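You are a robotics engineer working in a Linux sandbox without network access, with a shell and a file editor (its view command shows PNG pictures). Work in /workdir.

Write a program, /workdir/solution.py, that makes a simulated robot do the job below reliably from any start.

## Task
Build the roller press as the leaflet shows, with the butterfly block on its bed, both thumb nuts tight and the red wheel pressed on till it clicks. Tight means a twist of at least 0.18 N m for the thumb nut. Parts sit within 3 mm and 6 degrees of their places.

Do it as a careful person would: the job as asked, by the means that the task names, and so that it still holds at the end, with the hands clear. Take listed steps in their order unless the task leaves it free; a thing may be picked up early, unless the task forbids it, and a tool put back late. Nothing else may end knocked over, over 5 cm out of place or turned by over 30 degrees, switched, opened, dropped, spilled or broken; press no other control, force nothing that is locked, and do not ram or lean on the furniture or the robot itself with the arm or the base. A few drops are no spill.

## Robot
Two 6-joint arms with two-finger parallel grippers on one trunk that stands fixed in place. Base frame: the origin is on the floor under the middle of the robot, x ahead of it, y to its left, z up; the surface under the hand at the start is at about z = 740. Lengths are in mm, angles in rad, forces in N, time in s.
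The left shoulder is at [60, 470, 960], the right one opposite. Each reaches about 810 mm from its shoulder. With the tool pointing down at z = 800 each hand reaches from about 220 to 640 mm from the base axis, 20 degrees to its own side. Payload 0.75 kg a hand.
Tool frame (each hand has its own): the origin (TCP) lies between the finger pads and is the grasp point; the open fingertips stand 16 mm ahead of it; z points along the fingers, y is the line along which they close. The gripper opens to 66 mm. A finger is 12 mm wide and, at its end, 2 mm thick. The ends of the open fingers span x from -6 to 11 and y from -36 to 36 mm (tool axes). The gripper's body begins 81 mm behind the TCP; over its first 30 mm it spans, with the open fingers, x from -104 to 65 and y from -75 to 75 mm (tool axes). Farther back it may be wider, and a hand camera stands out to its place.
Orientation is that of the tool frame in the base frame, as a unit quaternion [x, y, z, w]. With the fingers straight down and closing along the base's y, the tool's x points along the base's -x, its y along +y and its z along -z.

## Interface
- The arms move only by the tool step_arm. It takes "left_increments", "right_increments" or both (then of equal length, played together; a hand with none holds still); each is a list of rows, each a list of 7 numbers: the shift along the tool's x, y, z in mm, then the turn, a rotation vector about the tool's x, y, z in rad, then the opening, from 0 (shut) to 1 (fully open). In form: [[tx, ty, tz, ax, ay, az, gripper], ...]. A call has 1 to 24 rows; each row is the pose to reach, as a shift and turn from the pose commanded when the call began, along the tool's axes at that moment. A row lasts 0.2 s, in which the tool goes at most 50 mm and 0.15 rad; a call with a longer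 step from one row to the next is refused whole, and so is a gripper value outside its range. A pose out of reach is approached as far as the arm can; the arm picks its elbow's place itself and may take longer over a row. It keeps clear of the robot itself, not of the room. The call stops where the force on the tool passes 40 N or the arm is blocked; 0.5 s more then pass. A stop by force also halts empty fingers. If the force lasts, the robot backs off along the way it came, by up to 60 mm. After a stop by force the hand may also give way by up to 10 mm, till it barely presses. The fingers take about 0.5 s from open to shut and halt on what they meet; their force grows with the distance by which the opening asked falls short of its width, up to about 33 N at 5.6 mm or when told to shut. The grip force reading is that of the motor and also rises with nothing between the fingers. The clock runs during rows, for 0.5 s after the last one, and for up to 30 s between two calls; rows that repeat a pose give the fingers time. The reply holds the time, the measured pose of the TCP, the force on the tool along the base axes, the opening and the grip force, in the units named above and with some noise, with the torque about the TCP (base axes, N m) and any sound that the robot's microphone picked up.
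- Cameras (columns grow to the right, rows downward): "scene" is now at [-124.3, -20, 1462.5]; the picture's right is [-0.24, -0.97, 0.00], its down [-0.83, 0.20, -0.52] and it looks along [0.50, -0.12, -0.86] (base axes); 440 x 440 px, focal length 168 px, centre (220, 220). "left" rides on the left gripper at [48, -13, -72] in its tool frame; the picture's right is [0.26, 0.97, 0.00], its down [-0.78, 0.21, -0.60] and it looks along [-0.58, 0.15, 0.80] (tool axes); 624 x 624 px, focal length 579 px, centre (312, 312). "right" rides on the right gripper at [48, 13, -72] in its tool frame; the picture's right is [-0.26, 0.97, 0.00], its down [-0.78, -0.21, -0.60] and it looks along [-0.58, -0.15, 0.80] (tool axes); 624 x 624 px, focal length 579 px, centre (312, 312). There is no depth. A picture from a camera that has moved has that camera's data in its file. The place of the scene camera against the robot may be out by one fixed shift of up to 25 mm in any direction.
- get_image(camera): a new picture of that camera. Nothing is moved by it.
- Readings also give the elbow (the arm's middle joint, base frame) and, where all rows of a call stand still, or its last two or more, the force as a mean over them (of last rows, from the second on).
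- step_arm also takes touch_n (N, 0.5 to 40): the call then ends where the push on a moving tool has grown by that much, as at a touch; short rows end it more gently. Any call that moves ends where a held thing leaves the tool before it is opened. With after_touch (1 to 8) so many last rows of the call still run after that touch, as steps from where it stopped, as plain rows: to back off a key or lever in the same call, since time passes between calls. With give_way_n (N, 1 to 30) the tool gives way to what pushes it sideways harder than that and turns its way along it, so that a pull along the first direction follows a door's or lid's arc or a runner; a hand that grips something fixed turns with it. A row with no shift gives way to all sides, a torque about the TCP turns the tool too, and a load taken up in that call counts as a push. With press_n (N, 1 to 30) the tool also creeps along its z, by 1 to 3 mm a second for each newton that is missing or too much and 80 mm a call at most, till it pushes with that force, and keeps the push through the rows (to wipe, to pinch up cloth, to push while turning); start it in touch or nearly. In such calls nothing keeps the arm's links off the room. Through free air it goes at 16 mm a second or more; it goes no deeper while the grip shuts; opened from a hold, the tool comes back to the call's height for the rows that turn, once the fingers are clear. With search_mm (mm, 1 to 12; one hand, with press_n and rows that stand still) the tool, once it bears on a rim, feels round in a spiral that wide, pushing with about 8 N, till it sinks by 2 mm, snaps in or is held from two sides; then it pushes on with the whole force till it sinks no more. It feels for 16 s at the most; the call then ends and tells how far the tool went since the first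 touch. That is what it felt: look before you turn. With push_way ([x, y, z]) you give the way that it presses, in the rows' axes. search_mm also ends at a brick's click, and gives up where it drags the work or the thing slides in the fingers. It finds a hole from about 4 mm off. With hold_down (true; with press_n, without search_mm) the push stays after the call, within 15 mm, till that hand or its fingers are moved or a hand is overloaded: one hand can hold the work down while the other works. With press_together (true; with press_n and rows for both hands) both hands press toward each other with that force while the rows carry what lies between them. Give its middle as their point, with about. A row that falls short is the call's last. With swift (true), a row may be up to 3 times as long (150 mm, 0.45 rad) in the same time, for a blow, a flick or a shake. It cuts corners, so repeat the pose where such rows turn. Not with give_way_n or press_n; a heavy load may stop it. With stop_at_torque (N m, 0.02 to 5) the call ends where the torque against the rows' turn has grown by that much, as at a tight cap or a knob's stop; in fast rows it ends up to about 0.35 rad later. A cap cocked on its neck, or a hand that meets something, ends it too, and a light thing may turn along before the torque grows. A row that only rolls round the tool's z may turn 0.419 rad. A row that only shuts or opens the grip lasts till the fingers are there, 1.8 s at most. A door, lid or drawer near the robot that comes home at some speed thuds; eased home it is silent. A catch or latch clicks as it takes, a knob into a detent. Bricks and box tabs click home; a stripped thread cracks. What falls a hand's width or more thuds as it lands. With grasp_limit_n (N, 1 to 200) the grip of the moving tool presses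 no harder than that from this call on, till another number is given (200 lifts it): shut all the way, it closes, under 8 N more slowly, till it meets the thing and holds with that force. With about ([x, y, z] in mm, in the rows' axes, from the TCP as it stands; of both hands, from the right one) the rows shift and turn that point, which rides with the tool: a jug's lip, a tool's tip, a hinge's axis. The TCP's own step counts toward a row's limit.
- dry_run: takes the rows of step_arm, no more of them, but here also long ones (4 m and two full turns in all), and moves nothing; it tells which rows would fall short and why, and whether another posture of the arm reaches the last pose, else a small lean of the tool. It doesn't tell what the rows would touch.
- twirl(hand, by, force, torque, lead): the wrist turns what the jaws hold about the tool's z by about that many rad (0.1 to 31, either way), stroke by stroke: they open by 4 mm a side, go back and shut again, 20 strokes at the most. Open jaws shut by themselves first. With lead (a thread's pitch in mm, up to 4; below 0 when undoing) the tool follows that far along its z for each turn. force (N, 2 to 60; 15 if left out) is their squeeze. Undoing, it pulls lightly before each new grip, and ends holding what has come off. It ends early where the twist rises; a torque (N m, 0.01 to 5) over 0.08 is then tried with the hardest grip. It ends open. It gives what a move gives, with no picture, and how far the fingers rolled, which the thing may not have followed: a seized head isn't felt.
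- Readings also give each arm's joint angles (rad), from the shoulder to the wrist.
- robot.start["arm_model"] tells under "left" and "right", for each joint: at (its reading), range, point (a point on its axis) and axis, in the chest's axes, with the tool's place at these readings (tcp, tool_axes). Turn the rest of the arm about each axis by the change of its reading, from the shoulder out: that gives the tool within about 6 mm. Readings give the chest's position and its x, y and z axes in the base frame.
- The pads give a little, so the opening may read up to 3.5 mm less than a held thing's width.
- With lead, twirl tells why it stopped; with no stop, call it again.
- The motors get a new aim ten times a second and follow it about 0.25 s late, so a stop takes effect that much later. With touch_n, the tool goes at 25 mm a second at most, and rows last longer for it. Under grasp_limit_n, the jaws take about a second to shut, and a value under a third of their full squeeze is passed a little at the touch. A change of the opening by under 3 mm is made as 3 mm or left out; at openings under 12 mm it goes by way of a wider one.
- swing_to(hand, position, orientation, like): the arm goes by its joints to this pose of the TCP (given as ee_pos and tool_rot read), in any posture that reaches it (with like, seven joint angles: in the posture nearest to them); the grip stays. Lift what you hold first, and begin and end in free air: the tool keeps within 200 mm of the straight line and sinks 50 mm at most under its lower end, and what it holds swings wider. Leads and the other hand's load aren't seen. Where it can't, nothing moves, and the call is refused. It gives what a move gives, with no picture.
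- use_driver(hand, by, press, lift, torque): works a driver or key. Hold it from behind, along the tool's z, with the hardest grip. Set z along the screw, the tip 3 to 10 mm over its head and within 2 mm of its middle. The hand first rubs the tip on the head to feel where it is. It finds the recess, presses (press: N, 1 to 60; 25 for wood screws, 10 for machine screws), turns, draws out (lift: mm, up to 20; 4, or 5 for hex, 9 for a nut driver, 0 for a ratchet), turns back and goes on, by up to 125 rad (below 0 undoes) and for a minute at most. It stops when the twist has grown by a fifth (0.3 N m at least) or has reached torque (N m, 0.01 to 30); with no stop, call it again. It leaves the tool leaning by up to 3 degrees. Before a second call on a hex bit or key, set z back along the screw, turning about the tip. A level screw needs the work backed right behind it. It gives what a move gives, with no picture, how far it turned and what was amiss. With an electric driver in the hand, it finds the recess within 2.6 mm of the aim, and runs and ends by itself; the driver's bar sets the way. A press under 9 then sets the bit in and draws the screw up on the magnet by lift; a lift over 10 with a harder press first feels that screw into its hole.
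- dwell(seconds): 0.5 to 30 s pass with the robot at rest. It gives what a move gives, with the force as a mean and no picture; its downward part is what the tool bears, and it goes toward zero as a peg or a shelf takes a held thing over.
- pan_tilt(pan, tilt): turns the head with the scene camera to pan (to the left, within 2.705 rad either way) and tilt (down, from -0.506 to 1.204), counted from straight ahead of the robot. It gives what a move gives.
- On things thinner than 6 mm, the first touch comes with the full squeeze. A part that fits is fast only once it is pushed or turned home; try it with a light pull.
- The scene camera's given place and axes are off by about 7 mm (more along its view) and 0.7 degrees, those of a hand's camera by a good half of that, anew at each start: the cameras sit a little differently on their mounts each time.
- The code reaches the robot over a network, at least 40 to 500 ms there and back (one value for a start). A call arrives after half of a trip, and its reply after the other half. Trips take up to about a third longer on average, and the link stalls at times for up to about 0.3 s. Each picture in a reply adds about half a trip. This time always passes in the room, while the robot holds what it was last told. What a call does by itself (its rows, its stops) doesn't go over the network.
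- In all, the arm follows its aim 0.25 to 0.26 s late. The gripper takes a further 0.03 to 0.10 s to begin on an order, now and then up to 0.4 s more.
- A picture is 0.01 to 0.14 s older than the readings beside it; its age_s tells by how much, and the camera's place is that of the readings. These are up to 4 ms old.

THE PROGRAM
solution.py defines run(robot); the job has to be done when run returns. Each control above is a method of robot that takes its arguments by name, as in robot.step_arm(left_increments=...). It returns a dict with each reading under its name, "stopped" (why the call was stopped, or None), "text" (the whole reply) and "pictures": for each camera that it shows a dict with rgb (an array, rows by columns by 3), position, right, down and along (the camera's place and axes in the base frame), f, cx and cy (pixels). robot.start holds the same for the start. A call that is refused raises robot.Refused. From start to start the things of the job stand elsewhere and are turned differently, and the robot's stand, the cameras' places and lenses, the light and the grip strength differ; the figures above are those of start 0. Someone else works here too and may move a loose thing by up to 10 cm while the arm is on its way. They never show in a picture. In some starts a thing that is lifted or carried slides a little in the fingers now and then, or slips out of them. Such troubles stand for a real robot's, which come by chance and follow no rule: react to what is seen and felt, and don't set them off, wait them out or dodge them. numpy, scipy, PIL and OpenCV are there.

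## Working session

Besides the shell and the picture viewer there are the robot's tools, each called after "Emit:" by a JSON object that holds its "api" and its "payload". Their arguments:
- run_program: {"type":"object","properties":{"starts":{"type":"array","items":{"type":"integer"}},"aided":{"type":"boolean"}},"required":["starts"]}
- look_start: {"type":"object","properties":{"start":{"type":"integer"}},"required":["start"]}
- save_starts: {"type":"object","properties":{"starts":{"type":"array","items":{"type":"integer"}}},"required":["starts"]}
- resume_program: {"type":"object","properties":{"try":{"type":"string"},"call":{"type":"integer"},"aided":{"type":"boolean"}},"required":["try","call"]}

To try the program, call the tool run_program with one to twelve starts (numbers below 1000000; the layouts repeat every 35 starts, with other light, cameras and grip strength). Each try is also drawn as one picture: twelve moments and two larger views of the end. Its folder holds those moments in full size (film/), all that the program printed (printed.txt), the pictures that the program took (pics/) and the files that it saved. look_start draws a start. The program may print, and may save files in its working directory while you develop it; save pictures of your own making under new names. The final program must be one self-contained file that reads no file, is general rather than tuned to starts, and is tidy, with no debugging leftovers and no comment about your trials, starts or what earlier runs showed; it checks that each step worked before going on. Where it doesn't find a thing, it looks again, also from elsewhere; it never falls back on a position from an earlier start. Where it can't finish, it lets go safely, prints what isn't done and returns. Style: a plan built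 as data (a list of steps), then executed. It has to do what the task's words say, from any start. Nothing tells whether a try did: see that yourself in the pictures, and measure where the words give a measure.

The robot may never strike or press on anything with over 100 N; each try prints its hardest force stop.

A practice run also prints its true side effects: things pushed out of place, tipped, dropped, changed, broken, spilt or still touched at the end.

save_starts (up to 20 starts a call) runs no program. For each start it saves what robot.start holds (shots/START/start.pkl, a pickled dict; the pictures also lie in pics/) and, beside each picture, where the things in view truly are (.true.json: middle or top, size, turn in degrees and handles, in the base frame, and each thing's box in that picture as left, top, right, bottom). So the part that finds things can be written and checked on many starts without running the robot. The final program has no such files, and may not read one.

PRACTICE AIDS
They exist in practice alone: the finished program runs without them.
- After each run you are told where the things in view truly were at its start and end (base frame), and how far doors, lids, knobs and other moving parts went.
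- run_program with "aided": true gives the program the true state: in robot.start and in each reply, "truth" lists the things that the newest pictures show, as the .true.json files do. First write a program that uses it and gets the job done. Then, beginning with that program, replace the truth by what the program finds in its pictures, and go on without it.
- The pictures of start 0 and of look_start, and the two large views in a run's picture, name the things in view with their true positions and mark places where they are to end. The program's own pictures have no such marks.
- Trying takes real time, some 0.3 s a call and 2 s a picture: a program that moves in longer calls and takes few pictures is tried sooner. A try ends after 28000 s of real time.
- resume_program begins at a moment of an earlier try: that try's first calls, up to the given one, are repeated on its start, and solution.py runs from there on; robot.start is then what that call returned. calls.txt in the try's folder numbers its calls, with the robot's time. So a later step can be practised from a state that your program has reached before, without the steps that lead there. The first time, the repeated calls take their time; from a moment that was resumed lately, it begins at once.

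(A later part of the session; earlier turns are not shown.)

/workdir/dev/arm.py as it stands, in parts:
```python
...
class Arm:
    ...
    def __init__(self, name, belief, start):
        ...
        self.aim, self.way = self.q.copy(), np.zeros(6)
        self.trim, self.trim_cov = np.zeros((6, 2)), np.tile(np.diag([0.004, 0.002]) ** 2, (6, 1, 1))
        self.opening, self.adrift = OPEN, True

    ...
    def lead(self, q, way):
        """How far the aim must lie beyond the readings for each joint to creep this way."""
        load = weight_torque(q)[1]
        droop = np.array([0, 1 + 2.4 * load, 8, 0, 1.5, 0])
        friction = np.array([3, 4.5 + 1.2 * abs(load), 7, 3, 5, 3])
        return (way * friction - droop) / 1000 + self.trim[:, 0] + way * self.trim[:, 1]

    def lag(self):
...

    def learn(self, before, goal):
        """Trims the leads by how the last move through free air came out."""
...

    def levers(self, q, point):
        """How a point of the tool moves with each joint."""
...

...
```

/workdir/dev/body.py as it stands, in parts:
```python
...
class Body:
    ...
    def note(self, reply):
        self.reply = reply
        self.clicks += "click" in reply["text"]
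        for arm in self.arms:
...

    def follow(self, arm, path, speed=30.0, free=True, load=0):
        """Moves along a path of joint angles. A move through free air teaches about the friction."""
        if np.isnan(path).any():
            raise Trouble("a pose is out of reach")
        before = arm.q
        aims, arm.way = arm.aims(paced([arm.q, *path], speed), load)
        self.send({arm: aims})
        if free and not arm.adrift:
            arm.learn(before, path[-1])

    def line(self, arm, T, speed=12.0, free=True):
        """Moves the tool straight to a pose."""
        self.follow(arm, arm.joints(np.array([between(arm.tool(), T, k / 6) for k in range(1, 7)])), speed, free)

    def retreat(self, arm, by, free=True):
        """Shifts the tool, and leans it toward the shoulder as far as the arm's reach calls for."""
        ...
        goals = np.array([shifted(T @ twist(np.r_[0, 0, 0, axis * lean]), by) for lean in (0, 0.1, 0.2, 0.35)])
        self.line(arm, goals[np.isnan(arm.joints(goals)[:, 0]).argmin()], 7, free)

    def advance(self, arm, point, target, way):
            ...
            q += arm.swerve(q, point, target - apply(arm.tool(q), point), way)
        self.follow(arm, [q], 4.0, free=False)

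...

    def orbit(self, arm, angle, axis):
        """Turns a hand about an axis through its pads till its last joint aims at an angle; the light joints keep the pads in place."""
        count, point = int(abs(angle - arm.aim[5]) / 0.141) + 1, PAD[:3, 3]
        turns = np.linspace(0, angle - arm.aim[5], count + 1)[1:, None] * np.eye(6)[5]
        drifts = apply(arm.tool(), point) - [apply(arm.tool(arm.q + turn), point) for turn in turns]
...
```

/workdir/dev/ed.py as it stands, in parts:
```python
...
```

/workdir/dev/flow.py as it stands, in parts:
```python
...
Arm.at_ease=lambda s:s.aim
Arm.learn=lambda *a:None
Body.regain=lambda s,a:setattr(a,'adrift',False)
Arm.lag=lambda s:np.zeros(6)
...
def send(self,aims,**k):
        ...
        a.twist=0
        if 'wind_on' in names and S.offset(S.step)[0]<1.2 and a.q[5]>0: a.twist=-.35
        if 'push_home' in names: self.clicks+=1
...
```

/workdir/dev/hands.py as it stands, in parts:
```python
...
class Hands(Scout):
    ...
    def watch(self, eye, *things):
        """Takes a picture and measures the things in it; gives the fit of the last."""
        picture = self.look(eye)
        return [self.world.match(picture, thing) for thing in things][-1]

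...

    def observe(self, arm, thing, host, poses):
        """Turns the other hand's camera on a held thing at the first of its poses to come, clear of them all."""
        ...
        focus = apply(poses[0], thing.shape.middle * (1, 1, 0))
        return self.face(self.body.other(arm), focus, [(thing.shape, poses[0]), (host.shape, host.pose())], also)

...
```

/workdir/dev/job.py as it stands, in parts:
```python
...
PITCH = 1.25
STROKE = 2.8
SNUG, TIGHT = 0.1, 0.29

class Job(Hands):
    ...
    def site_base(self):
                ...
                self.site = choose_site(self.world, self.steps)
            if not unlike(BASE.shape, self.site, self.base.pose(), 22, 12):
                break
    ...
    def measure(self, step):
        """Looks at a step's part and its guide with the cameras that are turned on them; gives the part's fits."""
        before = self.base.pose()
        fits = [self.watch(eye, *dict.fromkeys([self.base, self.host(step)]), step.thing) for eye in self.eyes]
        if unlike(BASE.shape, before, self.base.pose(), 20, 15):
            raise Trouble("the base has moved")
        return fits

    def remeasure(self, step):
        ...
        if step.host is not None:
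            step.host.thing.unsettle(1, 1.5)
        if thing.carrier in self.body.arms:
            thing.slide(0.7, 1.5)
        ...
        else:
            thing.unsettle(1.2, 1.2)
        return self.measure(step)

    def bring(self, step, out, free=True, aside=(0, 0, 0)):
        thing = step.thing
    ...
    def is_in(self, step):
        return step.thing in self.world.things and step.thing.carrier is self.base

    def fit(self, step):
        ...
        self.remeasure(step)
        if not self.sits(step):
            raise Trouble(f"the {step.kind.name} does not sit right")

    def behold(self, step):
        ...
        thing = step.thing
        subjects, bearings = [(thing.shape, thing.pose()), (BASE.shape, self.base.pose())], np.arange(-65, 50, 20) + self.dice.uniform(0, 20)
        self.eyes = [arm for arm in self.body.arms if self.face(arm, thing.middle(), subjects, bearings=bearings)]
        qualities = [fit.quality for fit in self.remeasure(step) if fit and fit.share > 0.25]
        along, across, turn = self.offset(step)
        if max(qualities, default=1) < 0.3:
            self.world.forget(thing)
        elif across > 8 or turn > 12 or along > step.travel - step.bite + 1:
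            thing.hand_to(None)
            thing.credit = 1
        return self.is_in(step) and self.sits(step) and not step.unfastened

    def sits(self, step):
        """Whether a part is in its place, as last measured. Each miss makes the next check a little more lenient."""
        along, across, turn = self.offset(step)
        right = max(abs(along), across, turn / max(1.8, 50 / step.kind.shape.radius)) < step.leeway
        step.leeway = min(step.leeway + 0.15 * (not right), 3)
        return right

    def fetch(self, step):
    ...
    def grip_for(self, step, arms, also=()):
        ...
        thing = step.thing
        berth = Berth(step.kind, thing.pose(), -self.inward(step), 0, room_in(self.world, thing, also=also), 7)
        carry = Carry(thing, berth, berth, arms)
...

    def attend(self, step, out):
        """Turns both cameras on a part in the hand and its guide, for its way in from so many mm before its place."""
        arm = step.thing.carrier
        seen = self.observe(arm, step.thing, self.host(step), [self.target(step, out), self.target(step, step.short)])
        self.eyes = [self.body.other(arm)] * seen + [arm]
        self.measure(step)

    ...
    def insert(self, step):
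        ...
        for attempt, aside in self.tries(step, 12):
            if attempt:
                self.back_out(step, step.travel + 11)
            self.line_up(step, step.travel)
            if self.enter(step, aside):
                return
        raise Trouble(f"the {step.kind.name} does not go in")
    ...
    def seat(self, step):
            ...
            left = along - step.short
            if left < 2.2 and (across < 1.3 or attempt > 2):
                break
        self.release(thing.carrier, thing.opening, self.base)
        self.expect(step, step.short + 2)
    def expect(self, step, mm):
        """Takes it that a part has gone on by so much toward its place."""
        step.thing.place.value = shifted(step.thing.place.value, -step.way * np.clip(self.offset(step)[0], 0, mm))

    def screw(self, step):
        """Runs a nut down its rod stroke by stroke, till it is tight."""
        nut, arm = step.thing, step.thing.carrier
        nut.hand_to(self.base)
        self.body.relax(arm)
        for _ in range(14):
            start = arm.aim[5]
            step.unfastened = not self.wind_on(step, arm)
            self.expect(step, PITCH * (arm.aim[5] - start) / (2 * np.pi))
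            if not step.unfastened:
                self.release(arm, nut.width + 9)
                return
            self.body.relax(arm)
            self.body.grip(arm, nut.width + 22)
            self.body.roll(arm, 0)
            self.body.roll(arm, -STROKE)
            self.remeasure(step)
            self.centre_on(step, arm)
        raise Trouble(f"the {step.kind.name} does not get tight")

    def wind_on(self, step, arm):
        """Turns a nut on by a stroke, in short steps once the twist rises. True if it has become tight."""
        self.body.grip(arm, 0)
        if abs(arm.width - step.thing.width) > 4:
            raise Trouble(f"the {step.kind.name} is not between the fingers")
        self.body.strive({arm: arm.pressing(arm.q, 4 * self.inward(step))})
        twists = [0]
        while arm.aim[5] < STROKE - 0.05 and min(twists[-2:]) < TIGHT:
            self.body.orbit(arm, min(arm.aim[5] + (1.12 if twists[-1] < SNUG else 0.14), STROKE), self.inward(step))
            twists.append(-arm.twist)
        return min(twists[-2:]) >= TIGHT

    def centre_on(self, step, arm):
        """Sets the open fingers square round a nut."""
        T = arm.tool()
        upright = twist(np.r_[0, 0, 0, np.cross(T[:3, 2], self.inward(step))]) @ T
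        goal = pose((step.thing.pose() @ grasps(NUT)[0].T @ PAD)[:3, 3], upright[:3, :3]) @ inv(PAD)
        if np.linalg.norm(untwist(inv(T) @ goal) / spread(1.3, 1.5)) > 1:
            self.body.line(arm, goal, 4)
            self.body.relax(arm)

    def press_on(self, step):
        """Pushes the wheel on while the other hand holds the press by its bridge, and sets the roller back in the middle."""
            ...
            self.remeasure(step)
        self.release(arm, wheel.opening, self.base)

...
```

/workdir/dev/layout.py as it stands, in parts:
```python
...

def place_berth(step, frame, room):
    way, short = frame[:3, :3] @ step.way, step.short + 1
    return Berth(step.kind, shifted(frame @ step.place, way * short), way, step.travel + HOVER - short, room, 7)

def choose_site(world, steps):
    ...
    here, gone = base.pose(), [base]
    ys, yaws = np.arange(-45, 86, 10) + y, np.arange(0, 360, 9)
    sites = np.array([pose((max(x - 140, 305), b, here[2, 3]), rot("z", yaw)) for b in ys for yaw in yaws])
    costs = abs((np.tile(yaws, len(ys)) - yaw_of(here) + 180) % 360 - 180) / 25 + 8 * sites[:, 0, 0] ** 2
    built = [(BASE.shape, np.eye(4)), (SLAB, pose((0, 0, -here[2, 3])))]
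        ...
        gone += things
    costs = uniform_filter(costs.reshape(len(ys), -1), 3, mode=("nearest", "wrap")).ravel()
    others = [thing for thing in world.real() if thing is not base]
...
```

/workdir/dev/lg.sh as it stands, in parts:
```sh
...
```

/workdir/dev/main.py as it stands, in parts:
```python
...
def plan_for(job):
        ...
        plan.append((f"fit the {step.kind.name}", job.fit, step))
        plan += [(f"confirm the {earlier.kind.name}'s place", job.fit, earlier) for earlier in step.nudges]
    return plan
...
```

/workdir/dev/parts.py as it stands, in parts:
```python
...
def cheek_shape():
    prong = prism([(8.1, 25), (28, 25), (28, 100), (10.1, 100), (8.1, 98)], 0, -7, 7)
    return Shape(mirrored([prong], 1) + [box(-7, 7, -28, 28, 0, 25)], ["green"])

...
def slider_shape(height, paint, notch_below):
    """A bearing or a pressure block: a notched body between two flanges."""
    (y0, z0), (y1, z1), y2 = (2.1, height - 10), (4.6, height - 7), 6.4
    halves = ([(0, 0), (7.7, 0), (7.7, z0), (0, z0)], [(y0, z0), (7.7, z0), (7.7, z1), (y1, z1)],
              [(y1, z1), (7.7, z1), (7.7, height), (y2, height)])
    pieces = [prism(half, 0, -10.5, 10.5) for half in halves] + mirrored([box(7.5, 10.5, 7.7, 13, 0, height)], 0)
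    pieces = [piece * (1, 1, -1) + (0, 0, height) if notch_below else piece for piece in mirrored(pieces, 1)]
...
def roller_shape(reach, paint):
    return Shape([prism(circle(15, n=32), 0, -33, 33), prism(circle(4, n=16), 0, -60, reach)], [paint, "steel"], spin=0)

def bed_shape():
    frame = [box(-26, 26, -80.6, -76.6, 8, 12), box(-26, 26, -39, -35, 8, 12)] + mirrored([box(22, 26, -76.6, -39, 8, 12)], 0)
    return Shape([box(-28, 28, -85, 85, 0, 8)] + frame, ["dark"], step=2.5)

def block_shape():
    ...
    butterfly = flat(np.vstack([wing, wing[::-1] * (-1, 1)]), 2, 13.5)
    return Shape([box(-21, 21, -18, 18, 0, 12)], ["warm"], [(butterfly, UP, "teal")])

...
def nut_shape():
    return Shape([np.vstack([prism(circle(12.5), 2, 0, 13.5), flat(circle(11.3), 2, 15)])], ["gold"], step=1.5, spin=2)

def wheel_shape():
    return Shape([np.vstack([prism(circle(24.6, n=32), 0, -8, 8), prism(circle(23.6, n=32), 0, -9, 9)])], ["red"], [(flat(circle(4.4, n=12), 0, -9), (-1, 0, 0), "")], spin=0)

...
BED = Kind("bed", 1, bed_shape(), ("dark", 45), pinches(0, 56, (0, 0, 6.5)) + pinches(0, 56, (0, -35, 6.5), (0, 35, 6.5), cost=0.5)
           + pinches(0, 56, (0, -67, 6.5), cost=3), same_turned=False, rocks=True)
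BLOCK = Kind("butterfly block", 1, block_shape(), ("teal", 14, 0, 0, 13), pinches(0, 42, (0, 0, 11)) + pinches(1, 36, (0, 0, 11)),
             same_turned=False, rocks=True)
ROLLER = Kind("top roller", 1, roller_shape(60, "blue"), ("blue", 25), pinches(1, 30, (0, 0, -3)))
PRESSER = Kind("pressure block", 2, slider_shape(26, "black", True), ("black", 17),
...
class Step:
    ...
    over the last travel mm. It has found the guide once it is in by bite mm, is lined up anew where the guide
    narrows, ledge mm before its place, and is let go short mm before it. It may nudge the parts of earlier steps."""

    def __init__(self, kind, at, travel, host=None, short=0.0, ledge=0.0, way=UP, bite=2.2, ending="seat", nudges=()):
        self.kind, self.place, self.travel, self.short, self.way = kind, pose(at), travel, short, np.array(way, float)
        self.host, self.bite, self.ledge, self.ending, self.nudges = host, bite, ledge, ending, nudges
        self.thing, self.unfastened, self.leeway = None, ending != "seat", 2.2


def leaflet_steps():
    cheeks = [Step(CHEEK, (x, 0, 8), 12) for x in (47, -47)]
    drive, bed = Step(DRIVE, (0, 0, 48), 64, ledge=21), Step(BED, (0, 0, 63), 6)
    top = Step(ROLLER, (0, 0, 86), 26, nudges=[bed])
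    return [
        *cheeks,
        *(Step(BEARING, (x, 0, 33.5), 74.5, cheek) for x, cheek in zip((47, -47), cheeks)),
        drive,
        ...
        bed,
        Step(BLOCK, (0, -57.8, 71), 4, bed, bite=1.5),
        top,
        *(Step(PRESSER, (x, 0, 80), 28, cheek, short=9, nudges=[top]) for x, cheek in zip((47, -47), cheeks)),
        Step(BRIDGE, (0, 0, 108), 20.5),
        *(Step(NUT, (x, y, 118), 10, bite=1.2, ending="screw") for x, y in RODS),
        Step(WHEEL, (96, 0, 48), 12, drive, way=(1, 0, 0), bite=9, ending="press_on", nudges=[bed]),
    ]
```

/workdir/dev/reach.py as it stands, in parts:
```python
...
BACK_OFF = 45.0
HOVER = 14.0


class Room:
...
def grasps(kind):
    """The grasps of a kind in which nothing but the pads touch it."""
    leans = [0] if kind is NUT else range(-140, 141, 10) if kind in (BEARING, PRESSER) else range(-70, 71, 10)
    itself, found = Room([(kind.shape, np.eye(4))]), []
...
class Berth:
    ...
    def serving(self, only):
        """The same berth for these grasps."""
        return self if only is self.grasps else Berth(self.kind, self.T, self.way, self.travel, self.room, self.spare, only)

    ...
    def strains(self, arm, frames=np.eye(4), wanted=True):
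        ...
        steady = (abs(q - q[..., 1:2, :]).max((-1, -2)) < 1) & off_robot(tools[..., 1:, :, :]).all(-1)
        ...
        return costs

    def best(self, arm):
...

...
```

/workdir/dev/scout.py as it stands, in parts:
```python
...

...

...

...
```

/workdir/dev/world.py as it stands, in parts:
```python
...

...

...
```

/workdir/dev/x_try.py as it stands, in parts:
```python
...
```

```bash
cd /workdir/dev && cat > /tmp/e.py <<'EOF'
from ed import sub
import re
# arm
s=open('arm.py').read()
a=s.index('    def learn(self, before, goal):'); b=s.index('    def levers(')
s=s[:a]+s[b:]
open('arm.py','w').write(s)
sub('arm.py',
'        self.trim, self.trim_cov = np.zeros((6, 2)), np.tile(np.diag([0.004, 0.002]) ** 2, (6, 1, 1))\n','',
'''        load = weight_torque(q)[1]
        droop = np.array([0, 1 + 2.4 * load, 8, 0, 1.5, 0])
        friction = np.array([3, 4.5 + 1.2 * abs(load), 7, 3, 5, 3])
        return (way * friction - droop) / 1000 + self.trim[:, 0] + way * self.trim[:, 1]
''','''        load = weight_torque(q)
        friction = np.array([2.6, 2.4 + 1.48 * abs(load[1]), 6.3, 1.7, 2.8, 2.5])
        return (way * friction - load * (0, 2.63, 2.13, 12.7, 6.1, 0)) / 1000
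''')
sub('body.py',
'''        self.clicks += "click" in reply["text"]''','''        self.clicks += "click" in reply["text"] or "snap" in reply["text"]''',
'''speed=30.0, free=True, load=0):
        """Moves along a path of joint angles. A move through free air teaches about the friction."""''','''speed=30.0, load=0):
        """Moves along a path of joint angles."""''',
'''        before = arm.q
''','',
'''        if free and not arm.adrift:
            arm.learn(before, path[-1])
''','',
'speed=12.0, free=True):','speed=12.0):',
'), speed, free)','), speed)',
'by, free=True):','by):',
', 7, free)',', 7)',
'4.0, free=False)','4.0)',
'''    def orbit(self, arm, angle, axis):
        """Turns a hand about an axis through its pads till its last joint aims at an angle; the light joints keep the pads in place."""
        count, point = int(abs(angle - arm.aim[5]) / 0.141) + 1, PAD[:3, 3]
''','''    def orbit(self, arm, angle, point, axis):
        """Turns a hand about an axis through a point of the tool, till its last joint aims at an angle."""
        count = int(abs(angle - arm.aim[5]) / 0.141) + 1
''')
s=open('hands.py').read().replace(', free=False','');open('hands.py','w').write(s)
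# parts
sub('parts.py',
'[(8.1, 25), (28, 25), (28, 100)','[(8.1, 26), (28, 26), (28, 100)','box(-7, 7, -28, 28, 0, 25)','box(-7, 7, -28, 28, 0, 26)',
'(2.1, height - 10), (4.6','(2.1, height - 10.6), (4.6','box(7.5, 10.5, 7.7, 13','box(7.8, 10.5, 7.7, 13',
'0, -33, 33), prism(circle(4, n=16), 0, -60, reach)','0, -33.2, 33.2), prism(circle(4, n=16), 0, -59.7, reach)',
'roller_shape(60, "blue")','roller_shape(59.7, "blue")',
'[box(-26, 26, -80.6, -76.6, 8, 12), box(-26, 26, -39, -35, 8, 12)] + mirrored([box(22, 26, -76.6, -39, 8, 12)], 0)',
'[box(-26, 26, -79.4, -75.4, 8.2, 12), box(-26, 26, -37.4, -33.4, 8.2, 12)] + mirrored([box(22, 26, -75.4, -37.4, 8.2, 12)], 0)',
'box(-28, 28, -85, 85, 0, 8)','box(-28, 28, -85, 85, 0, 8.2)',
'box(-21, 21, -18, 18, 0, 12)','box(-20.8, 20.8, -17.8, 17.8, 0, 11.6)',
'[prism(circle(12.5), 2, 0, 13.5), flat(circle(11.3), 2, 15)]','[prism(circle(12.5), 2, 1, 13.5), prism(circle(11.8), 2, 0, 15)]',
'prism(circle(24.6, n=32), 0, -8, 8)','prism(circle(24.6, n=32), 0, -8.4, 8.4)',
'pinches(0, 56, (0, -67, 6.5), cost=3)','pinches(0, 56, (0, -67, 6.5), (0, 70, 6.5), cost=3)',
'(x, 0, 33.5), 74.5','(x, 0, 34), 74',
'(0, -57.8, 71)','(0, -56.4, 71)',
)
EOF
python3 /tmp/e.py; grep -n "free" job.py body.py hands.py scout.py; python3 tr.py 028_start30 'wheel,drive,thumb,bridge' 2>&1 | tail -4; grep -n "STEP\|DONE" ../runs/028_start30/log.txt | tail -12
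```

```text
job.py:111:    def bring(self, step, out, free=True, aside=(0, 0, 0)):
job.py:113:        self.body.line(thing.carrier, shifted(self.target(step, out), aside) @ inv(thing.place.value), 4, free)
job.py:223:        self.bring(step, out, free=False)
job.py:228:            self.bring(step, mouth + out, free=mouth == step.travel)
body.py:41:        """Sets the aim anew, to where the arm is, after the robot has changed it by itself. For free air only."""
body.py:49:    def follow(self, arm, path, speed=30.0, free=True, load=0):
body.py:50:        """Moves along a path of joint angles. A move through free air teaches about the friction."""
body.py:56:        if free and not arm.adrift:
body.py:59:    def line(self, arm, T, speed=12.0, free=True):
body.py:61:        self.follow(arm, arm.joints(np.array([between(arm.tool(), T, k / 6) for k in range(1, 7)])), speed, free)
body.py:63:    def retreat(self, arm, by, free=True):
body.py:68:        self.line(arm, goals[np.isnan(arm.joints(goals)[:, 0]).argmin()], 7, free)
body.py:75:        self.follow(arm, [q], 4.0, free=False)
hands.py:84:            self.body.retreat(arm, (0, 0, LIFT), free=False)
hands.py:95:        self.body.line(arm, shifted(carry.place.T, (0, 0, -2.5)) @ inv(thing.place.value), 4, free=False)
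hands.py:106:            self.body.retreat(arm, 22 * (held[0].way_out if held else -arm.tool()[:3, 2]), free=False)
hands.py:113:                self.body.follow(arm, [arm.joints(T @ hold)], 6, free=False, load=0.9 * arm.lag())
1197 base [346.0, -133.0] 19.0 [('drive rol', [19.0, -0.2, 48.0], -68, 90), ('press bri', [0.3, 0.9, 113.0], 0, 0), ('thumb nut', [68.8, 15.5, 125.0], -146, 0), ('hand whee', [97.1, -0.6, 48.0], 90, 90)]
1198 base [346.0, -133.0] 19.0 [('drive rol', [19.0, -0.2, 48.0], -66, 90), ('press bri', [0.3, 0.9, 113.0], 0, 0), ('thumb nut', [68.8, 15.5, 125.0], -146, 0), ('hand whee', [97.1, -0.6, 48.0], 90, 90)]
1202 base [346.0, -133.0] 19.0 [('drive rol', [18.6, -1.1, 48.0], 5, 90), ('press bri', [0.3, 0.9, 113.0], 0, 0), ('thumb nut', [68.8, 15.5, 125.0], -146, 0), ('hand whee', [96.8, -1.6, 49.0], 91, 90)]
1204 base [346.0, -133.0] 19.0 [('drive rol', [18.6, -1.1, 48.0], 5, 90), ('press bri', [0.3, 0.9, 113.0], 0, 0), ('thumb nut', [68.8, 15.5, 125.0], -146, 0), ('hand whee', [96.8, -1.6, 49.0], 91, 90)]
430:[737 1312] DONE top roller off 0.1 -0.8 0.4 -0.0 -0.3 -0.1
432:[737 1312] STEP 12 bridge
455:[768 1353] DONE bridge off -0.3 -1.0 0.2 0.0 -0.0 0.2
457:[768 1353] STEP 13 thumb nut
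538:[903 1577] DONE thumb nut off 0.0 0.2 0.5 -0.2 0.0 -0.5
540:[903 1577] STEP 14 thumb nut
628:[1054 1833] STEP 14 thumb nut
648:[1087 1888] DONE thumb nut off -0.1 -0.2 0.7 0.8 0.3 -0.4
650:[1087 1888] STEP 15 wheel
674:[1125 1960] STEP 15 wheel
690:[1151 2001] STEP 15 wheel
705:[1178 2052] STEP 15 wheelTraceback (most recent call last):
  File "/tmp/e.py", line 1, in <module>
    from ed import sub
ModuleNotFoundError: No module named 'ed'
```

```bash
cd /workdir/dev && python3 - < /tmp/e.py; grep -n "free" job.py body.py hands.py scout.py; W=190 sh lg.sh 028_start30 'STEP 15' 'xxxxx' 'xxxx' 50
```

```text
job.py:111:    def bring(self, step, out, free=True, aside=(0, 0, 0)):
job.py:113:        self.body.line(thing.carrier, shifted(self.target(step, out), aside) @ inv(thing.place.value), 4, free)
job.py:223:        self.bring(step, out, free=False)
job.py:228:            self.bring(step, mouth + out, free=mouth == step.travel)
body.py:41:        """Sets the aim anew, to where the arm is, after the robot has changed it by itself. For free air only."""
[1087 1888] STEP 15 wheel
[1087 1888] take right wheel lean 18 w 49 379.1 54.3 770.2 0 0.4 -90.4
[1094 1910] exam wheel e69 p100 s100 u4 379.0 54.3 770.3 0 0.3 -90.4
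[1096 1912] see r wheel e54 p99 s100 u1 379.0 54.3 770.3 0 0.3 -90.4
[1099 1917] took 49.0 -1.1 -1.1 0.4 -0.1 0 -0.3
[1101 1919] see r wheel e54 p99 s100 u0 378.7 52.8 789.2 -45.5 -0.3 -90.6
[1106 1933] see r wheel e54 p87 s100 u0 off 27.9 -0.6 3.5 -0.3 -0.6 0.1
[1109 1940] see l base e79 p98 s31 u5 | drive e70 p91 s40 u14 | wheel e75 p78 s81 u4 off 28.9 0.8 4.0 -0.3 -0.5 0
[1110 1940] see r base e89 p70 s2 u1 | drive e71 p100 s9 u9 | wheel e51 p87 s100 u0 off 29.0 -0.4 3.3 -0.3 -0.5 -0.1
[1110 1940] attend eyes 2 q 0.4 1.1 1.0 1.1 1.4 -0.5
[1111 1944] bring 19 off 19.5 -0.4 -2.1 -0.2 0.1 -0.4 F 10.7 4.1 -5.1 w 49.0
[1112 1944] see l base e79 p98 s31 u4 | drive e66 p90 s41 u9 | wheel e76 p71 s88 u2 off 19.6 -0.5 -2.1 -0.2 0.4 -0.5
[1113 1944] see r base e86 p70 s7 u1 | drive e91 p100 s9 u2 | wheel e52 p80 s100 u0 off 19.5 -0.4 -2.1 -0.2 0.4 -0.5
[1114 1946] bring 17 off 18.1 0.4 0.7 0 0 -0.3 F 11.2 4.9 -5.5 w 49.0
[1115 1946] see l base e79 p100 s30 u1 | drive e67 p89 s41 u4 | wheel e75 p72 s89 u1 off 18.2 0.4 0.8 -0.1 0.1 -0.3
[1116 1946] see r base e70 p100 s7 u4 | drive e91 p80 s10 u1 | wheel e52 p80 s100 u0 off 18.2 0.2 0.7 0 0 -0.3
[1117 1949] adv off 0.9 -0.1 -0.1 -0.1 -0.4 -0.1 F 9.8 4.0 -5.1 w 49.0
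[1118 1949] see l base e79 p96 s30 u0 | drive e69 p95 s34 u3 | wheel e69 p81 s78 u1 off 0.7 3.6 1.5 -0.1 -0.7 1.9
[1119 1949] see r base e80 p70 s9 u4 | drive e70 p100 s10 u15 | wheel e50 p77 s92 u1 off 0.9 0.4 -0.3 -0.3 -0.1 1.3
[1119 1949] ENTERED wheel 0 0 0
[1119 1949] CHECKPOINT before press_on cpu 170
[1120 1952] TROUBLE no way to grip the bridge
[1121 1953] push l F -0.3 -0.8 -2.0 at -32.2 156.4 72.0 171.7 27.7 88.8 w 65.9 r F 0.9 0 -0.4 at -0.3 1.9 -0.9 119.8 -5.0 -170.0 w 49.0
[1121 1953] release off 0.8 0.7 0 -0.2 -0.3 1.4 F 0.8 0.3 -0.4 w 49.0
[1125 1960] STEP 15 wheel
[1131 1972] see l base e74 p95 s28 u1 | drive e75 p73 s25 u3 | wheel e68 p95 s96 u1 off 0.6 0.8 0.2 -0.2 -0.9 0.7
[1132 1972] see r base e80 p91 s29 u1 | drive e58 p92 s37 u16 | wheel e76 p85 s95 u2 off 0.7 0.9 0.1 -0.2 -0.5 0.3
[1132 1972] BEHOLD False 2
[1132 1972] take right wheel lean 36 w 49 437.2 -97.5 789.3 0.3 -0.2 18.9
[1135 1980] see r wheel e58 p99 s100 u2 off 0.7 0.9 0.2 -0.2 -0.4 0.3
[1137 1982] see r wheel e64 p100 s100 u3 off 0.6 0.9 0.2 -0.2 -0.4 0.4
[1139 1985] adv 2.2 0.5 1.1
[1141 1988] took 49.0 -2.0 0.2 -1.6 0.2 -1.0 -0.4
[1144 1992] see l base e77 p100 s31 u3 | drive e63 p95 s35 u7 | wheel e58 p77 s70 u3 off 0.9 1.0 1.0 0 -0.4 0.1
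[1145 1992] see r base e74 p73 s13 u5 | drive e93 p100 s7 u6 | wheel e61 p100 s95 u2 off 1.0 0.1 0.4 -0.2 -0.3 -0.3
[1145 1992] attend eyes 2 q 0.5 1.0 0.9 0.6 1.5 0
[1145 1992] CHECKPOINT before press_on cpu 173
[1146 1994] TROUBLE no way to grip the bridge
[1147 1996] push l F -1.3 3.1 -3.0 at -23.9 106.4 66.2 174.7 18.0 88.5 w 65.9 r F -1.1 0.3 -0.1 at -1.4 1.7 -1.6 148.4 -18.0 -169.7 w 49.0
[1147 1996] release off 1.2 0.2 0.8 -0.2 -0.3 -0.3 F -1.1 -0.1 -0.1 w 49.0
[1151 2001] STEP 15 wheel
[1158 2015] see l base e85 p97 s24 u0 | drive e75 p93 s22 u4 | wheel e69 p80 s96 u2 off -0.4 1.9 1.8 -0.2 -0.4 0.9
[1159 2015] see r base e73 p88 s28 u1 | drive e77 p98 s26 u13 | wheel e73 p74 s96 u1 off -0.4 0.1 0 -0.2 -0.1 0.2
[1159 2015] BEHOLD False 2
[1159 2015] take right wheel lean 10 w 49 436.4 -97.9 789.3 0.3 0 19.1
[1163 2029] see r wheel e61 p99 s100 u4 off -0.4 0.1 0 -0.2 0 0.2
[1165 2031] see r wheel e67 p97 s100 u11 off -0.4 0.1 0.1 -0.2 0 0.2
[1168 2036] took 48.2 0.3 0.3 0 -0.1 0.2 0.3
[1171 2043] see l base e72 p92 s34 u3 | drive none | wheel e70 p70 s51 u2 off 0.9 1.2 1.1 0.2 -0.1 0.2
[1172 2043] see r base e68 p89 s17 u2 | drive e69 p70 s17 u7 | wheel e54 p95 s100 u2 off 1.2 0.6 0.8 -0.1 0 0.5
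```

```bash
cd /workdir/dev && cat > /tmp/e.py <<'EOF'
from ed import sub
sub('reach.py',
'''    leans = [0] if kind is NUT else range(-140, 141, 10) if kind in (BEARING, PRESSER) else range(-70, 71, 10)''',
'''    leans = range(-40, 41, 20) if kind is NUT else range(-140, 141, 10) if kind in (BEARING, PRESSER) else range(-70, 71, 10)''',
'else Berth(self.kind, self.T, self.way,','else type(self)(self.kind, self.T, self.way,',
'strain(q) @ (0.2, 0.4, 0.4) + self.shunned[live], np.inf)\n        return costs\n',
'''self.effort(q, live) + self.shunned[live], np.inf)
        return costs

    def effort(self, q, live):
        return strain(q) @ (0.2, 0.4, 0.4)
''',
'''class Anywhere(Berth):''','''class Thread(Berth):
    """A nut's berth: the hand has to stand along the rod, best wound back for a long first stroke."""

    def effort(self, q, live):
        upright = self.tools[live, :3, 2] @ self.way < -0.975
        return np.where(upright, super().effort(q, live) + 0.5 * abs(q[..., 1, 5] + STROKE), np.inf)


class Anywhere(Berth):''',
'HOVER = 14.0\n','HOVER = 14.0\nSTROKE = 2.8\n')
sub('layout.py',
'''    return Berth(step.kind, shifted(frame @ step.place, way * short), way, step.travel + HOVER - short, room, 7)''',
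'''    return berth_in_press(step.kind, shifted(frame @ step.place, way * short), way, step.travel + HOVER - short, room)''',
'''def place_berth(''','''def berth_in_press(kind, T, way, travel, room):
    return (Thread if kind is NUT else Berth)(kind, T, way, travel, room, 7)


def place_berth(''',
'''    ys, yaws = np.arange(-45, 86, 10) + y, np.arange(0, 360, 9)
    sites = np.array([pose((max(x - 140, 305), b, here[2, 3]), rot("z", yaw)) for b in ys for yaw in yaws])
''','''    ys, yaws = np.arange(-45, 86, 10) + y, np.add.outer((90, 270), np.arange(-27, 28, 9)).ravel()
    sites = np.array([pose((x, b, here[2, 3]), rot("z", yaw)) for b in ys for yaw in yaws])
    sites[:, 0, 3] = [max(x + world.overhang(site) - 2, 305) for site in sites]
''',
'''    costs = uniform_filter(costs.reshape(len(ys), -1), 3, mode=("nearest", "wrap")).ravel()''',
'''    costs = uniform_filter(costs.reshape(len(ys), 2, -1), (3, 1, 3), mode="nearest").ravel()''')
sub('world.py',
'''    def on_table(self, point):''','''    def overhang(self, T):
        """How far the base, in this pose, sticks out over the table's front edge."""
        return self.middle()[0] - 200 - apply(T, BASE.shape.corners)[:, 0].min()

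    def on_table(self, point):''',
'''        C, before = picture.pose(), base.pose()
        ray = apply(inv(C) @ before, BASE.patch)
        for fit in contenders(picture, BASE, [ray / ray[2]], picture.covers):
            if fit.edges > 0.5 and (C @ fit.T)[:3, 0] @ before[:3, 0] > 0:
                self.settle(picture, base, fit)
                base.lay_flat()
                base.credit = 2
                return
''','''        C, before, doubt = picture.pose(), base.pose(), ((9, 9, 0), (0, 0, 6))
        ray, near = apply(inv(C) @ before, BASE.patch), (0, -22, 22)
        guesses = [before @ pose((x, y, 0), rot("z", 0.6 * a)) for x, y, a in itertools.product(near, repeat=3)]
        finds = [C @ fit.T for fit in contenders(picture, BASE, [ray / ray[2]], picture.covers)]
        guesses += [pose((*T[:2, 3], before[2, 3]), rot("z", yaw_of(T))) for T in finds if T[:3, 0] @ before[:3, 0] > 0]

        def trial(T):
            base.place.value = T
            fit = self.fit(picture, base, upright_cov(T, *doubt))
            return fit.edges if fit and fit.good and fit.share > 0.15 else 0

        if trial(max(guesses, key=trial)) < 0.5:
            base.place.value = before
            return None
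        base.unsettle(*doubt)
        return self.fit(picture, base)
''',
'''            self.retrieve(picture, thing)
        elif fit and fit.good:''','''            fit = self.retrieve(picture, thing) or fit
        if fit and fit.good:''',
'''        """Seeks the base round about where it was, after it has been pushed far."""''',
'''        """A good fit, if there is one, of the base round about where it was, after it has been pushed far."""''')
sub('parts.py',
'''    narrows, ledge mm before its place, and is let go short mm before it. It may nudge the parts of earlier steps."""

    def __init__(self, kind, at, travel, host=None, short=0.0, ledge=0.0, way=UP, bite=2.2, ending="seat", nudges=()):
        self.kind, self.place, self.travel, self.short, self.way = kind, pose(at), travel, short, np.array(way, float)
        self.host, self.bite, self.ledge, self.ending, self.nudges = host, bite, ledge, ending, nudges
        self.thing, self.unfastened, self.leeway = None, ending != "seat", 2.2
''','''    narrows, ledge mm before its place, and is let go short mm before it. In its place it has some play, in mm
    along the base's axes. It bears on the parts of the earlier steps under, which are seen to again after it."""

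    def __init__(self, kind, at, travel, host=None, short=0.0, ledge=0.0, way=UP, bite=2.2, play=(0.5, 0.5, 0.3),
                 ending="seat", under=()):
        self.kind, self.place, self.travel, self.short, self.way = kind, pose(at), travel, short, np.array(way, float)
        self.host, self.bite, self.ledge, self.play, self.ending, self.under = host, bite, ledge, play, ending, under
        self.thing, self.unfastened = None, ending != "seat"
        self.seen = self.misses = self.twist = 0
''',
'''    drive, bed = Step(DRIVE, (0, 0, 48), 64, ledge=21), Step(BED, (0, 0, 63), 6)
    top = Step(ROLLER, (0, 0, 86), 26, nudges=[bed])
''','''    drive = Step(DRIVE, (0, 0, 48), 64, ledge=21, play=(3, 0.4, 0.4))
    bed = Step(BED, (0, 0, 63), 6, play=(0.8, 9, 0.3))
    top = Step(ROLLER, (0, 0, 86), 26, play=(3, 0.4, 0.4), under=[bed])
    nut = Step(NUT, (*RODS[0], 118), 10, bite=1.2, ending="screw")
''',
'4, bed, bite=1.5),','4, bed, bite=1.5, under=[bed]),',
'short=9, nudges=[top])','short=9, under=[top])',
'''        *(Step(NUT, (x, y, 118), 10, bite=1.2, ending="screw") for x, y in RODS),
        Step(WHEEL, (96, 0, 48), 12, drive, way=(1, 0, 0), bite=9, ending="press_on", nudges=[bed]),''',
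'''        nut,
        Step(NUT, (*RODS[1], 118), 10, bite=1.2, ending="screw", under=[nut]),
        Step(WHEEL, (93, 0, 48), 15, drive, way=(1, 0, 0), bite=9, ending="press_on", under=[bed]),''')
sub('main.py','''(f"confirm the {earlier.kind.name}'s place", job.fit, earlier) for earlier in step.nudges]''','''(f"see to the {earlier.kind.name} again", job.fit, earlier) for earlier in step.under]''')
sub('hands.py',
'''        """Takes a picture and measures the things in it; gives the fit of the last."""
        picture = self.look(eye)
        return [self.world.match(picture, thing) for thing in things][-1]''',
'''        """Takes a picture and measures the things in it; gives their fits."""
        picture = self.look(eye)
        return [self.world.match(picture, thing) for thing in things]''',
'def observe(self, arm, thing, host, poses):','def observe(self, arm, thing, host, poses, bearings):',
'(host.shape, host.pose())], also)','(host.shape, host.pose())], also, bearings)')
sub('scout.py','bearings=range(-60, 61, 15), slopes','bearings=BEARINGS, slopes','\n\nclass Scout:','\nBEARINGS = np.arange(-60, 61, 15)\n\n\nclass Scout:')
sub('job.py',
'STROKE = 2.8\nSNUG, TIGHT = 0.1, 0.29','SNUG, FIRM, TIGHT = 0.1, 0.225, 0.26',
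'''            if not unlike(BASE.shape, self.site, self.base.pose(), 22, 12):''',
'''            if not unlike(BASE.shape, self.site, self.base.pose(), 22, 12) and self.world.overhang(self.base.pose()) < 9:''',
'''        """Looks at a step's part and its guide with the cameras that are turned on them; gives the part's fits."""
        before = self.base.pose()
        fits = [self.watch(eye, *dict.fromkeys([self.base, self.host(step)]), step.thing) for eye in self.eyes]
        if unlike(BASE.shape, before, self.base.pose(), 20, 15):
            raise Trouble("the base has moved")
        return fits
''','''        """Looks at a step's part and its guide with the cameras that are turned on them, and notes how well it shows."""
        before = self.base.pose()
        fits = [self.watch(eye, *dict.fromkeys([self.base, self.host(step)]), step.thing) for eye in self.eyes]
        step.seen = max([part.quality for *_, part in fits if part and part.share > 0.15], default=0)
        bases = [base for base, *_ in fits if base and base.share > 0.15]
        if bases and not any(base.good for base in bases):
            raise Trouble("the base cannot be made out")
        if unlike(BASE.shape, before, self.base.pose(), 20, 15):
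            raise Trouble("the base has moved")
''',
'''            step.host.thing.unsettle(1, 1.5)
''','''            step.host.thing.unsettle(1, 1)
            step.host.thing.pin(self.base, step.host.place, spread(np.multiply(step.host.play, 1.5), 1.5))
''',
'''            thing.unsettle(1.2, 1.2)
        return self.measure(step)

    def bring(self, step, out, free=True, aside=(0, 0, 0)):''','''            thing.unsettle(1.2, 1.2)
        self.measure(step)

    def bring(self, step, out, aside=(0, 0, 0)):''',
', 4, free)',', 4)',
'''        return step.thing in self.world.things and step.thing.carrier is self.base
''','''        return step.thing in self.world.things and isinstance(step.thing.carrier, Thing)

    def is_covered(self, step):
        """Whether a step's part bears later parts, and so must not be lifted."""
        return any(step in later.under and self.is_in(later) for later in self.steps)
''',
'''        if not self.sits(step):
            raise Trouble(f"the {step.kind.name} does not sit right")''','''        if not (step.unfastened or self.sits(step)):
            raise Trouble(f"the {step.kind.name} does not sit right")''',
'''        subjects, bearings = [(thing.shape, thing.pose()), (BASE.shape, self.base.pose())], np.arange(-65, 50, 20) + self.dice.uniform(0, 20)
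        self.eyes = [arm for arm in self.body.arms if self.face(arm, thing.middle(), subjects, bearings=bearings)]
        qualities = [fit.quality for fit in self.remeasure(step) if fit and fit.share > 0.25]
        along, across, turn = self.offset(step)
        if max(qualities, default=1) < 0.3:
            self.world.forget(thing)
        elif across > 8 or turn > 12 or along > step.travel - step.bite + 1:
            thing.hand_to(None)
            thing.credit = 1
        return self.is_in(step) and self.sits(step) and not step.unfastened
''','''        self.belief.loosen(thing.place, spread(step.play, 0))
        for _ in range(3):
            subjects, bearings = [(thing.shape, thing.pose()), (BASE.shape, self.base.pose())], self.dice.permutation(BEARINGS)[:6]
            self.eyes = [arm for arm in self.body.arms if self.face(arm, thing.middle(), subjects, bearings=bearings)]
            self.remeasure(step)
            if step.seen > 0.45:
                break
        along, across, turn = self.offset(step)
        if self.is_covered(step):
            return not step.unfastened and (step.seen < 0.45 or self.sits(step))
        if step.seen < 0.35:
            self.world.forget(thing)
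        elif across > 7 + 2 * max(step.play) or turn > 12 or along > step.travel - step.bite + 1:
            thing.hand_to(None)
            thing.credit = 1
        return self.is_in(step) and not step.unfastened and self.sits(step)
''',
'''        """Whether a part is in its place, as last measured. Each miss makes the next check a little more lenient."""
        along, across, turn = self.offset(step)
        right = max(abs(along), across, turn / max(1.8, 50 / step.kind.shape.radius)) < step.leeway
        step.leeway = min(step.leeway + 0.15 * (not right), 3)
        return right
''','''        """Whether a part was last seen in its place. Each miss makes the next check a little more lenient."""
        along, across, turn = self.offset(step)
        error, grace = max(abs(along), across, turn / max(1.8, 50 / step.kind.shape.radius)), min(step.misses / 5, 1)
        right = error < 2.2 + 0.7 * grace and step.seen > 0.45 - 0.1 * grace
        step.misses += not right
        return right
''',
'''Berth(step.kind, thing.pose(), -self.inward(step), 0, room_in(self.world, thing, also=also), 7)''',
'''berth_in_press(step.kind, thing.pose(), -self.inward(step), 0, room_in(self.world, thing, also=also))''',
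'''    def attend(self, step, out):''','''    def attend(self, step, out, bearings=BEARINGS):''',
'''        seen = self.observe(arm, step.thing, self.host(step), [self.target(step, out), self.target(step, step.short)])
        self.eyes = [self.body.other(arm)] * seen + [arm]
''','''        poses = [self.target(step, out), self.target(step, step.short)]
        seen = any(self.observe(arm, step.thing, self.host(step), poses, sides) for sides in (bearings, BEARINGS))
        self.eyes = [self.body.other(arm)] * seen + [arm]
''',
'''                self.back_out(step, step.travel + 11)
''','''                self.back_out(step, step.travel + 11)
            if attempt % 3 == 2:
                self.attend(step, step.travel + 4, self.dice.permutation(BEARINGS)[:3])
''',
'self.bring(step, out, free=False)','self.bring(step, out)',
'self.bring(step, mouth + out, free=mouth == step.travel)','self.bring(step, mouth + out)',
'''            if attempt:
                self.back_out(step, min(step.short + max(1.8 * left, left + 3), step.travel - step.bite))
            self.bring(step, step.short - min(0.5 + attempt, 2.5), False, aside)
''','''            if attempt and not self.is_covered(step):
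                self.back_out(step, min(step.short + max(1.8 * left, left + 3), step.travel - step.bite))
            self.bring(step, step.short - min(0.5 + attempt * (left > 2.2), 2.5), aside)
''',
'''            if left < 2.2 and (across < 1.3 or attempt > 2):
                break
        self.release(thing.carrier, thing.opening, self.base)''','''            if left < 2.2 and across < 1.6 + 0.25 * attempt:
                break
        self.release(thing.carrier, thing.opening, self.host(step))''',
'''        """Takes it that a part has gone on by so much toward its place."""''','''        """Takes it that a part has gone on by up to so much toward its place."""''',
'''        self.release(arm, wheel.opening, self.base)''','''        self.release(arm, wheel.opening, self.host(step))''')
s=open('job.py').read()
a=s.index('    def screw(self, step):'); b=s.index('    def press_on(')
s=s[:a]+'''    def screw(self, step):
        """Runs a nut down its rod stroke by stroke, till it is tight. A nut that is alone stops short, lest it tilt the bridge."""
        nut, arm, need = step.thing, step.thing.carrier, TIGHT
        nut.hand_to(self.base)
        self.body.relax(arm)
        alone = not all(self.is_in(other) for other in self.steps if other.kind is NUT)
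        for _ in range(20):
            if alone and (self.offset(step)[0] < 2.1 or step.twist > SNUG):
                break
            start = arm.aim[5]
            self.wind_on(step, arm, SNUG if alone else need)
            self.expect(step, PITCH * (arm.aim[5] - start) / (2 * np.pi))
            if step.twist >= need:
                step.unfastened = False
                break
            need = max(need - 0.012 * (step.twist > FIRM), FIRM)
            self.body.relax(arm)
            self.body.grip(arm, nut.width + 22)
            self.body.roll(arm, 0)
            self.body.roll(arm, -STROKE)
            self.remeasure(step)
            self.centre_on(step, arm)
        else:
            raise Trouble(f"the {step.kind.name} does not get tight")
        self.release(arm, nut.width + 12)

    def wind_on(self, step, arm, need):
        """Turns a nut on by a stroke, in shorter steps as the twist rises, while the hand stays over it. Notes the twist."""
        self.body.grip(arm, 0)
        if abs(arm.width - step.thing.width) > 4:
            raise Trouble(f"the {step.kind.name} is not between the fingers")
        way, twists = self.inward(step), [0, 0]
        self.body.strive({arm: arm.pressing(arm.q, 4 * way)})
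        hub = apply(inv(arm.tool()), step.thing.middle()) * (1, 0, 0) + PAD[:3, 3] * (0, 0, 1)
        start = apply(arm.tool(), hub)
        while arm.aim[5] < STROKE - 0.05 and step.twist <= need:
            felt = max(step.twist, twists[-1])
            stride = 1.12 if felt < SNUG else 0.56 if felt < 0.19 else 0.2
            self.body.orbit(arm, min(arm.aim[5] + stride, STROKE), hub, way)
            twists.append(-arm.twist)
            step.twist = max(step.twist, np.mean(twists[-3:]))
            if np.linalg.norm(np.cross(apply(arm.tool(), hub) - start, way)) > (2.5 if felt > SNUG else 3.5) and len(twists) > 4:
                break

    def centre_on(self, step, arm):
        """Sets the open fingers square round a nut."""
        for _ in range(3):
            T = arm.tool() @ PAD
            lean = np.cross(T[:3, 2], self.inward(step))
            upright = twist(np.r_[0, 0, 0, lean * (np.linalg.norm(lean) > 0.045)]) @ T
            goal = pose(apply(step.thing.pose(), (0, 0, 8.5)), upright[:3, :3])
            if np.linalg.norm(untwist(inv(T) @ goal) / spread(1.3, 2.5)) < 1:
                break
            self.body.line(arm, goal @ inv(PAD), 4)
            self.body.relax(arm)

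'''+s[b:]
open('job.py','w').write(s)
sub('x_spy.py','    return fits[-1]\n','    return fits\n',
"lambda b, r, a, x, w: say(f'    roll","lambda b, r, a, x, p, w: say(f'    roll",
"lambda s, r, st, a: say('  TIGHT' if r else '  stroke')","lambda s, r, st, a, n: say(f'  stroke {st.twist:.3f} of {n:.3f}')",
"lambda s, r, st, out: say('  attend","lambda s, r, st, out, *x: say('  attend",
"say('RETRIEVE', f1","say('RETRIEVE', r and round(r.edges, 2), f1",
"say('BEHOLD', r, len(s.eyes))","say('BEHOLD', r, len(s.eyes), round(st.seen, 2))")
sub('x_try.py','LIMIT = 2400','LIMIT = 3200','tries=4','tries=5')
sub('flow.py','Arm.learn=lambda *a:None\n','',"S.offset(S.step)[0]<1.2 and a.q[5]>0","S.offset(S.step)[0]<.9")
EOF
python3 - < /tmp/e.py; grep -n "watch(" *.py | grep -v "^x_\|def watch"; (python3 flow.py 30 2 > /tmp/f1.txt 2>&1 &) ; python3 flow.py 0 8; sleep 5; cat /tmp/f1.txt
```

```text
hands.py:32:        self.watch(arm, thing)
hands.py:61:        self.watch(arm, thing)
job.py:60:            self.watch(eye, base)
job.py:92:        fits = [self.watch(eye, *dict.fromkeys([self.base, self.host(step)]), step.thing) for eye in self.eyes]
Trying again: no clear path for the left arm
Trying again: no clear path for the left arm
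0 False r10 |ch l10 125s cpu11
Trying again: no room to put the bearing in
Trying again: no room to put the bearing in
8 False r10 r10 |ch l20 q0.77 |ch l0 q0.65 |be l30 q0.87 |be 281s cpu13
```

```bash
cd /workdir/dev && cat /tmp/f1.txt; cat fakeworld.py; cat > /tmp/t.py <<'EOF'
from fakeworld import *
from main import *
import layout
np.set_printoptions(precision=0,suppress=True,linewidth=220)
for i in (0,8):
    B,W=world_of(i); W.of(BASE)[0].place.value[2,3]=742
    uf=layout.uniform_filter
    def spy(c,*a,**k):
        print(c.reshape(len(c),-1)); return uf(c,*a,**k)
    layout.uniform_filter=spy
    s=choose_site(W,leaflet_steps()); print(i,W.middle(),s[:3,3],yaw_of(s),W.of(BASE)[0].pose()[:3,3],yaw_of(W.of(BASE)[0].pose()))
    layout.uniform_filter=uf
EOF
python3 - < /tmp/t.py
```

```text
from dv import *
from layout import *
from truth import *
def world_of(i):
    B=fake(pickle.load(open(f'/workdir/shots/{i}/start.pkl','rb')));W=World(B.belief,B.arms);o=origin(i)
    T=truth(i)
    def add(k,P): t=Thing(k,B.belief,P,spread(1,1));t.credit=1;W.things.append(t)
    ch=[t for t in T if t['name']=='slotted cheek'][0];yl=ch['yaw']
    for t in T:
        k=kind_of(t['name'])
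        if k is None or k is WHEEL: continue
        R=rot('z',yl if k in(DRIVE,ROLLER) else t['yaw'])
        if t['tilt']>60 and k is PRESSER: R=rot('z',t['yaw'])@rot('y',90)
        P=pose(t['centre']-R@k.shape.middle,R)
        if k.rocks: P[2,3]=max(P[2,3],740)+(3 if 4<t['tilt']<60 else 0)
        add(k,P)
    top=W.of(ROLLER)[0].pose()
    add(WHEEL,top@pose((124,-5,10)))
    add(BOARD,top@pose((40,55,-21),rot('z',90)));add(BOARD,pose((o[0],o[1]-280,740)));add(LEAFLET,pose((o[0]+190,o[1]+30,740)))
    return B,W
[[ 81.  87.  74.  72.  73.  75.  79.  75.  77.  81.  81.  82.  85.  90.]
 [ 78.  77.  73.  72.  72.  73.  74.  74.  74.  73.  80.  81.  84.  85.]
 [ 70.  69.  72.  71.  71.  71.  72.  67.  72.  72.  74.  80.  82.  84.]
 [ 66.  65.  66.  70.  70.  71.  72.  63.  69.  71.  72.  80.  82.  84.]
 [ 64.  60.  63.  69.  70.  72.  73.  61.  67.  69.  64.  74.  76.  78.]
 [ 59.  53.  62.  63.  71.  73. 140.  58.  58.  66.  63.  67.  76. 144.]
 [ 55.  51.  59.  61.  71. 139. 140.  56.  56.  62.  57.  61. 137. 140.]
 [132.  52.  54.  61. 136. 139. 140. 135.  56.  56.  56. 124. 129. 136.]
 [133. 119. 118. 127. 130. 139. 140. 137. 121. 118. 122. 124. 126. 135.]
 [129. 125. 118. 125. 129. 139.  67. 133. 127. 118. 122. 123. 124.  61.]
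 [129. 124. 124. 119. 129.  69.  65. 131. 125. 124. 118. 123.  51.  54.]
 [134. 125. 123. 121.  65.  59.  65. 136. 126. 124. 119.  50.  48.  51.]
 [133. 132. 124.  57.  59.  64.  65. 134. 132. 125.  48.  54.  54.  50.]
 [134. 131. 130.  47.  51.  62.  67. 134. 132. 130.  46.  48.  54.  57.]]
0 [ 502. -100.] [370. -85. 742.] -90.00000000000001 [552. -66. 742.] 179.0
[[235. 231. 157. 161. 161. 163. 164. 227. 226. 160. 157. 160. 167. 169.]
 [310. 231. 230. 154. 162. 163. 166. 299. 224. 225. 157. 159. 167. 170.]
 [309. 230. 227. 161. 163. 165. 170. 296. 221. 224. 157. 160. 168. 172.]
 [307. 304. 159. 159. 169. 174. 238. 292. 292. 151. 156. 158. 164. 240.]
 [307. 304. 166. 157. 163. 174. 246. 291. 290. 155. 154. 158. 163. 240.]
 [308. 169. 164. 157. 163. 177. 181. 290. 153. 151. 150. 159. 165. 176.]
 [244. 168. 164. 163. 171. 188. 184. 223. 151. 149. 152. 165. 170. 170.]
 [179. 173. 165. 163. 175. 180. 186. 153. 149. 148. 149. 165. 168. 185.]
 [179. 175. 171. 168. 172. 176. 181. 153. 148. 148. 149. 158. 167. 181.]
 [178. 176. 174. 168. 171. 170. 175. 159. 148. 148. 148. 153. 177. 179.]
 [179. 177. 176. 170.  98. 168. 171. 154. 150. 149. 146.  83. 175. 178.]
 [181. 179. 174.  95. 165. 166. 168. 154. 155. 148.  79. 158. 168. 177.]
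 [185. 179. 174.  94. 164. 166. 168. 158. 161. 148.  77. 157. 163. 177.]
 [251. 178. 174.  94. 163. 165. 168. 224. 161. 150.  78. 156. 160. 177.]]
8 [549. -40.] [428.  -5. 742.] -99.00000000000003 [531. -43. 742.] 157.0
```

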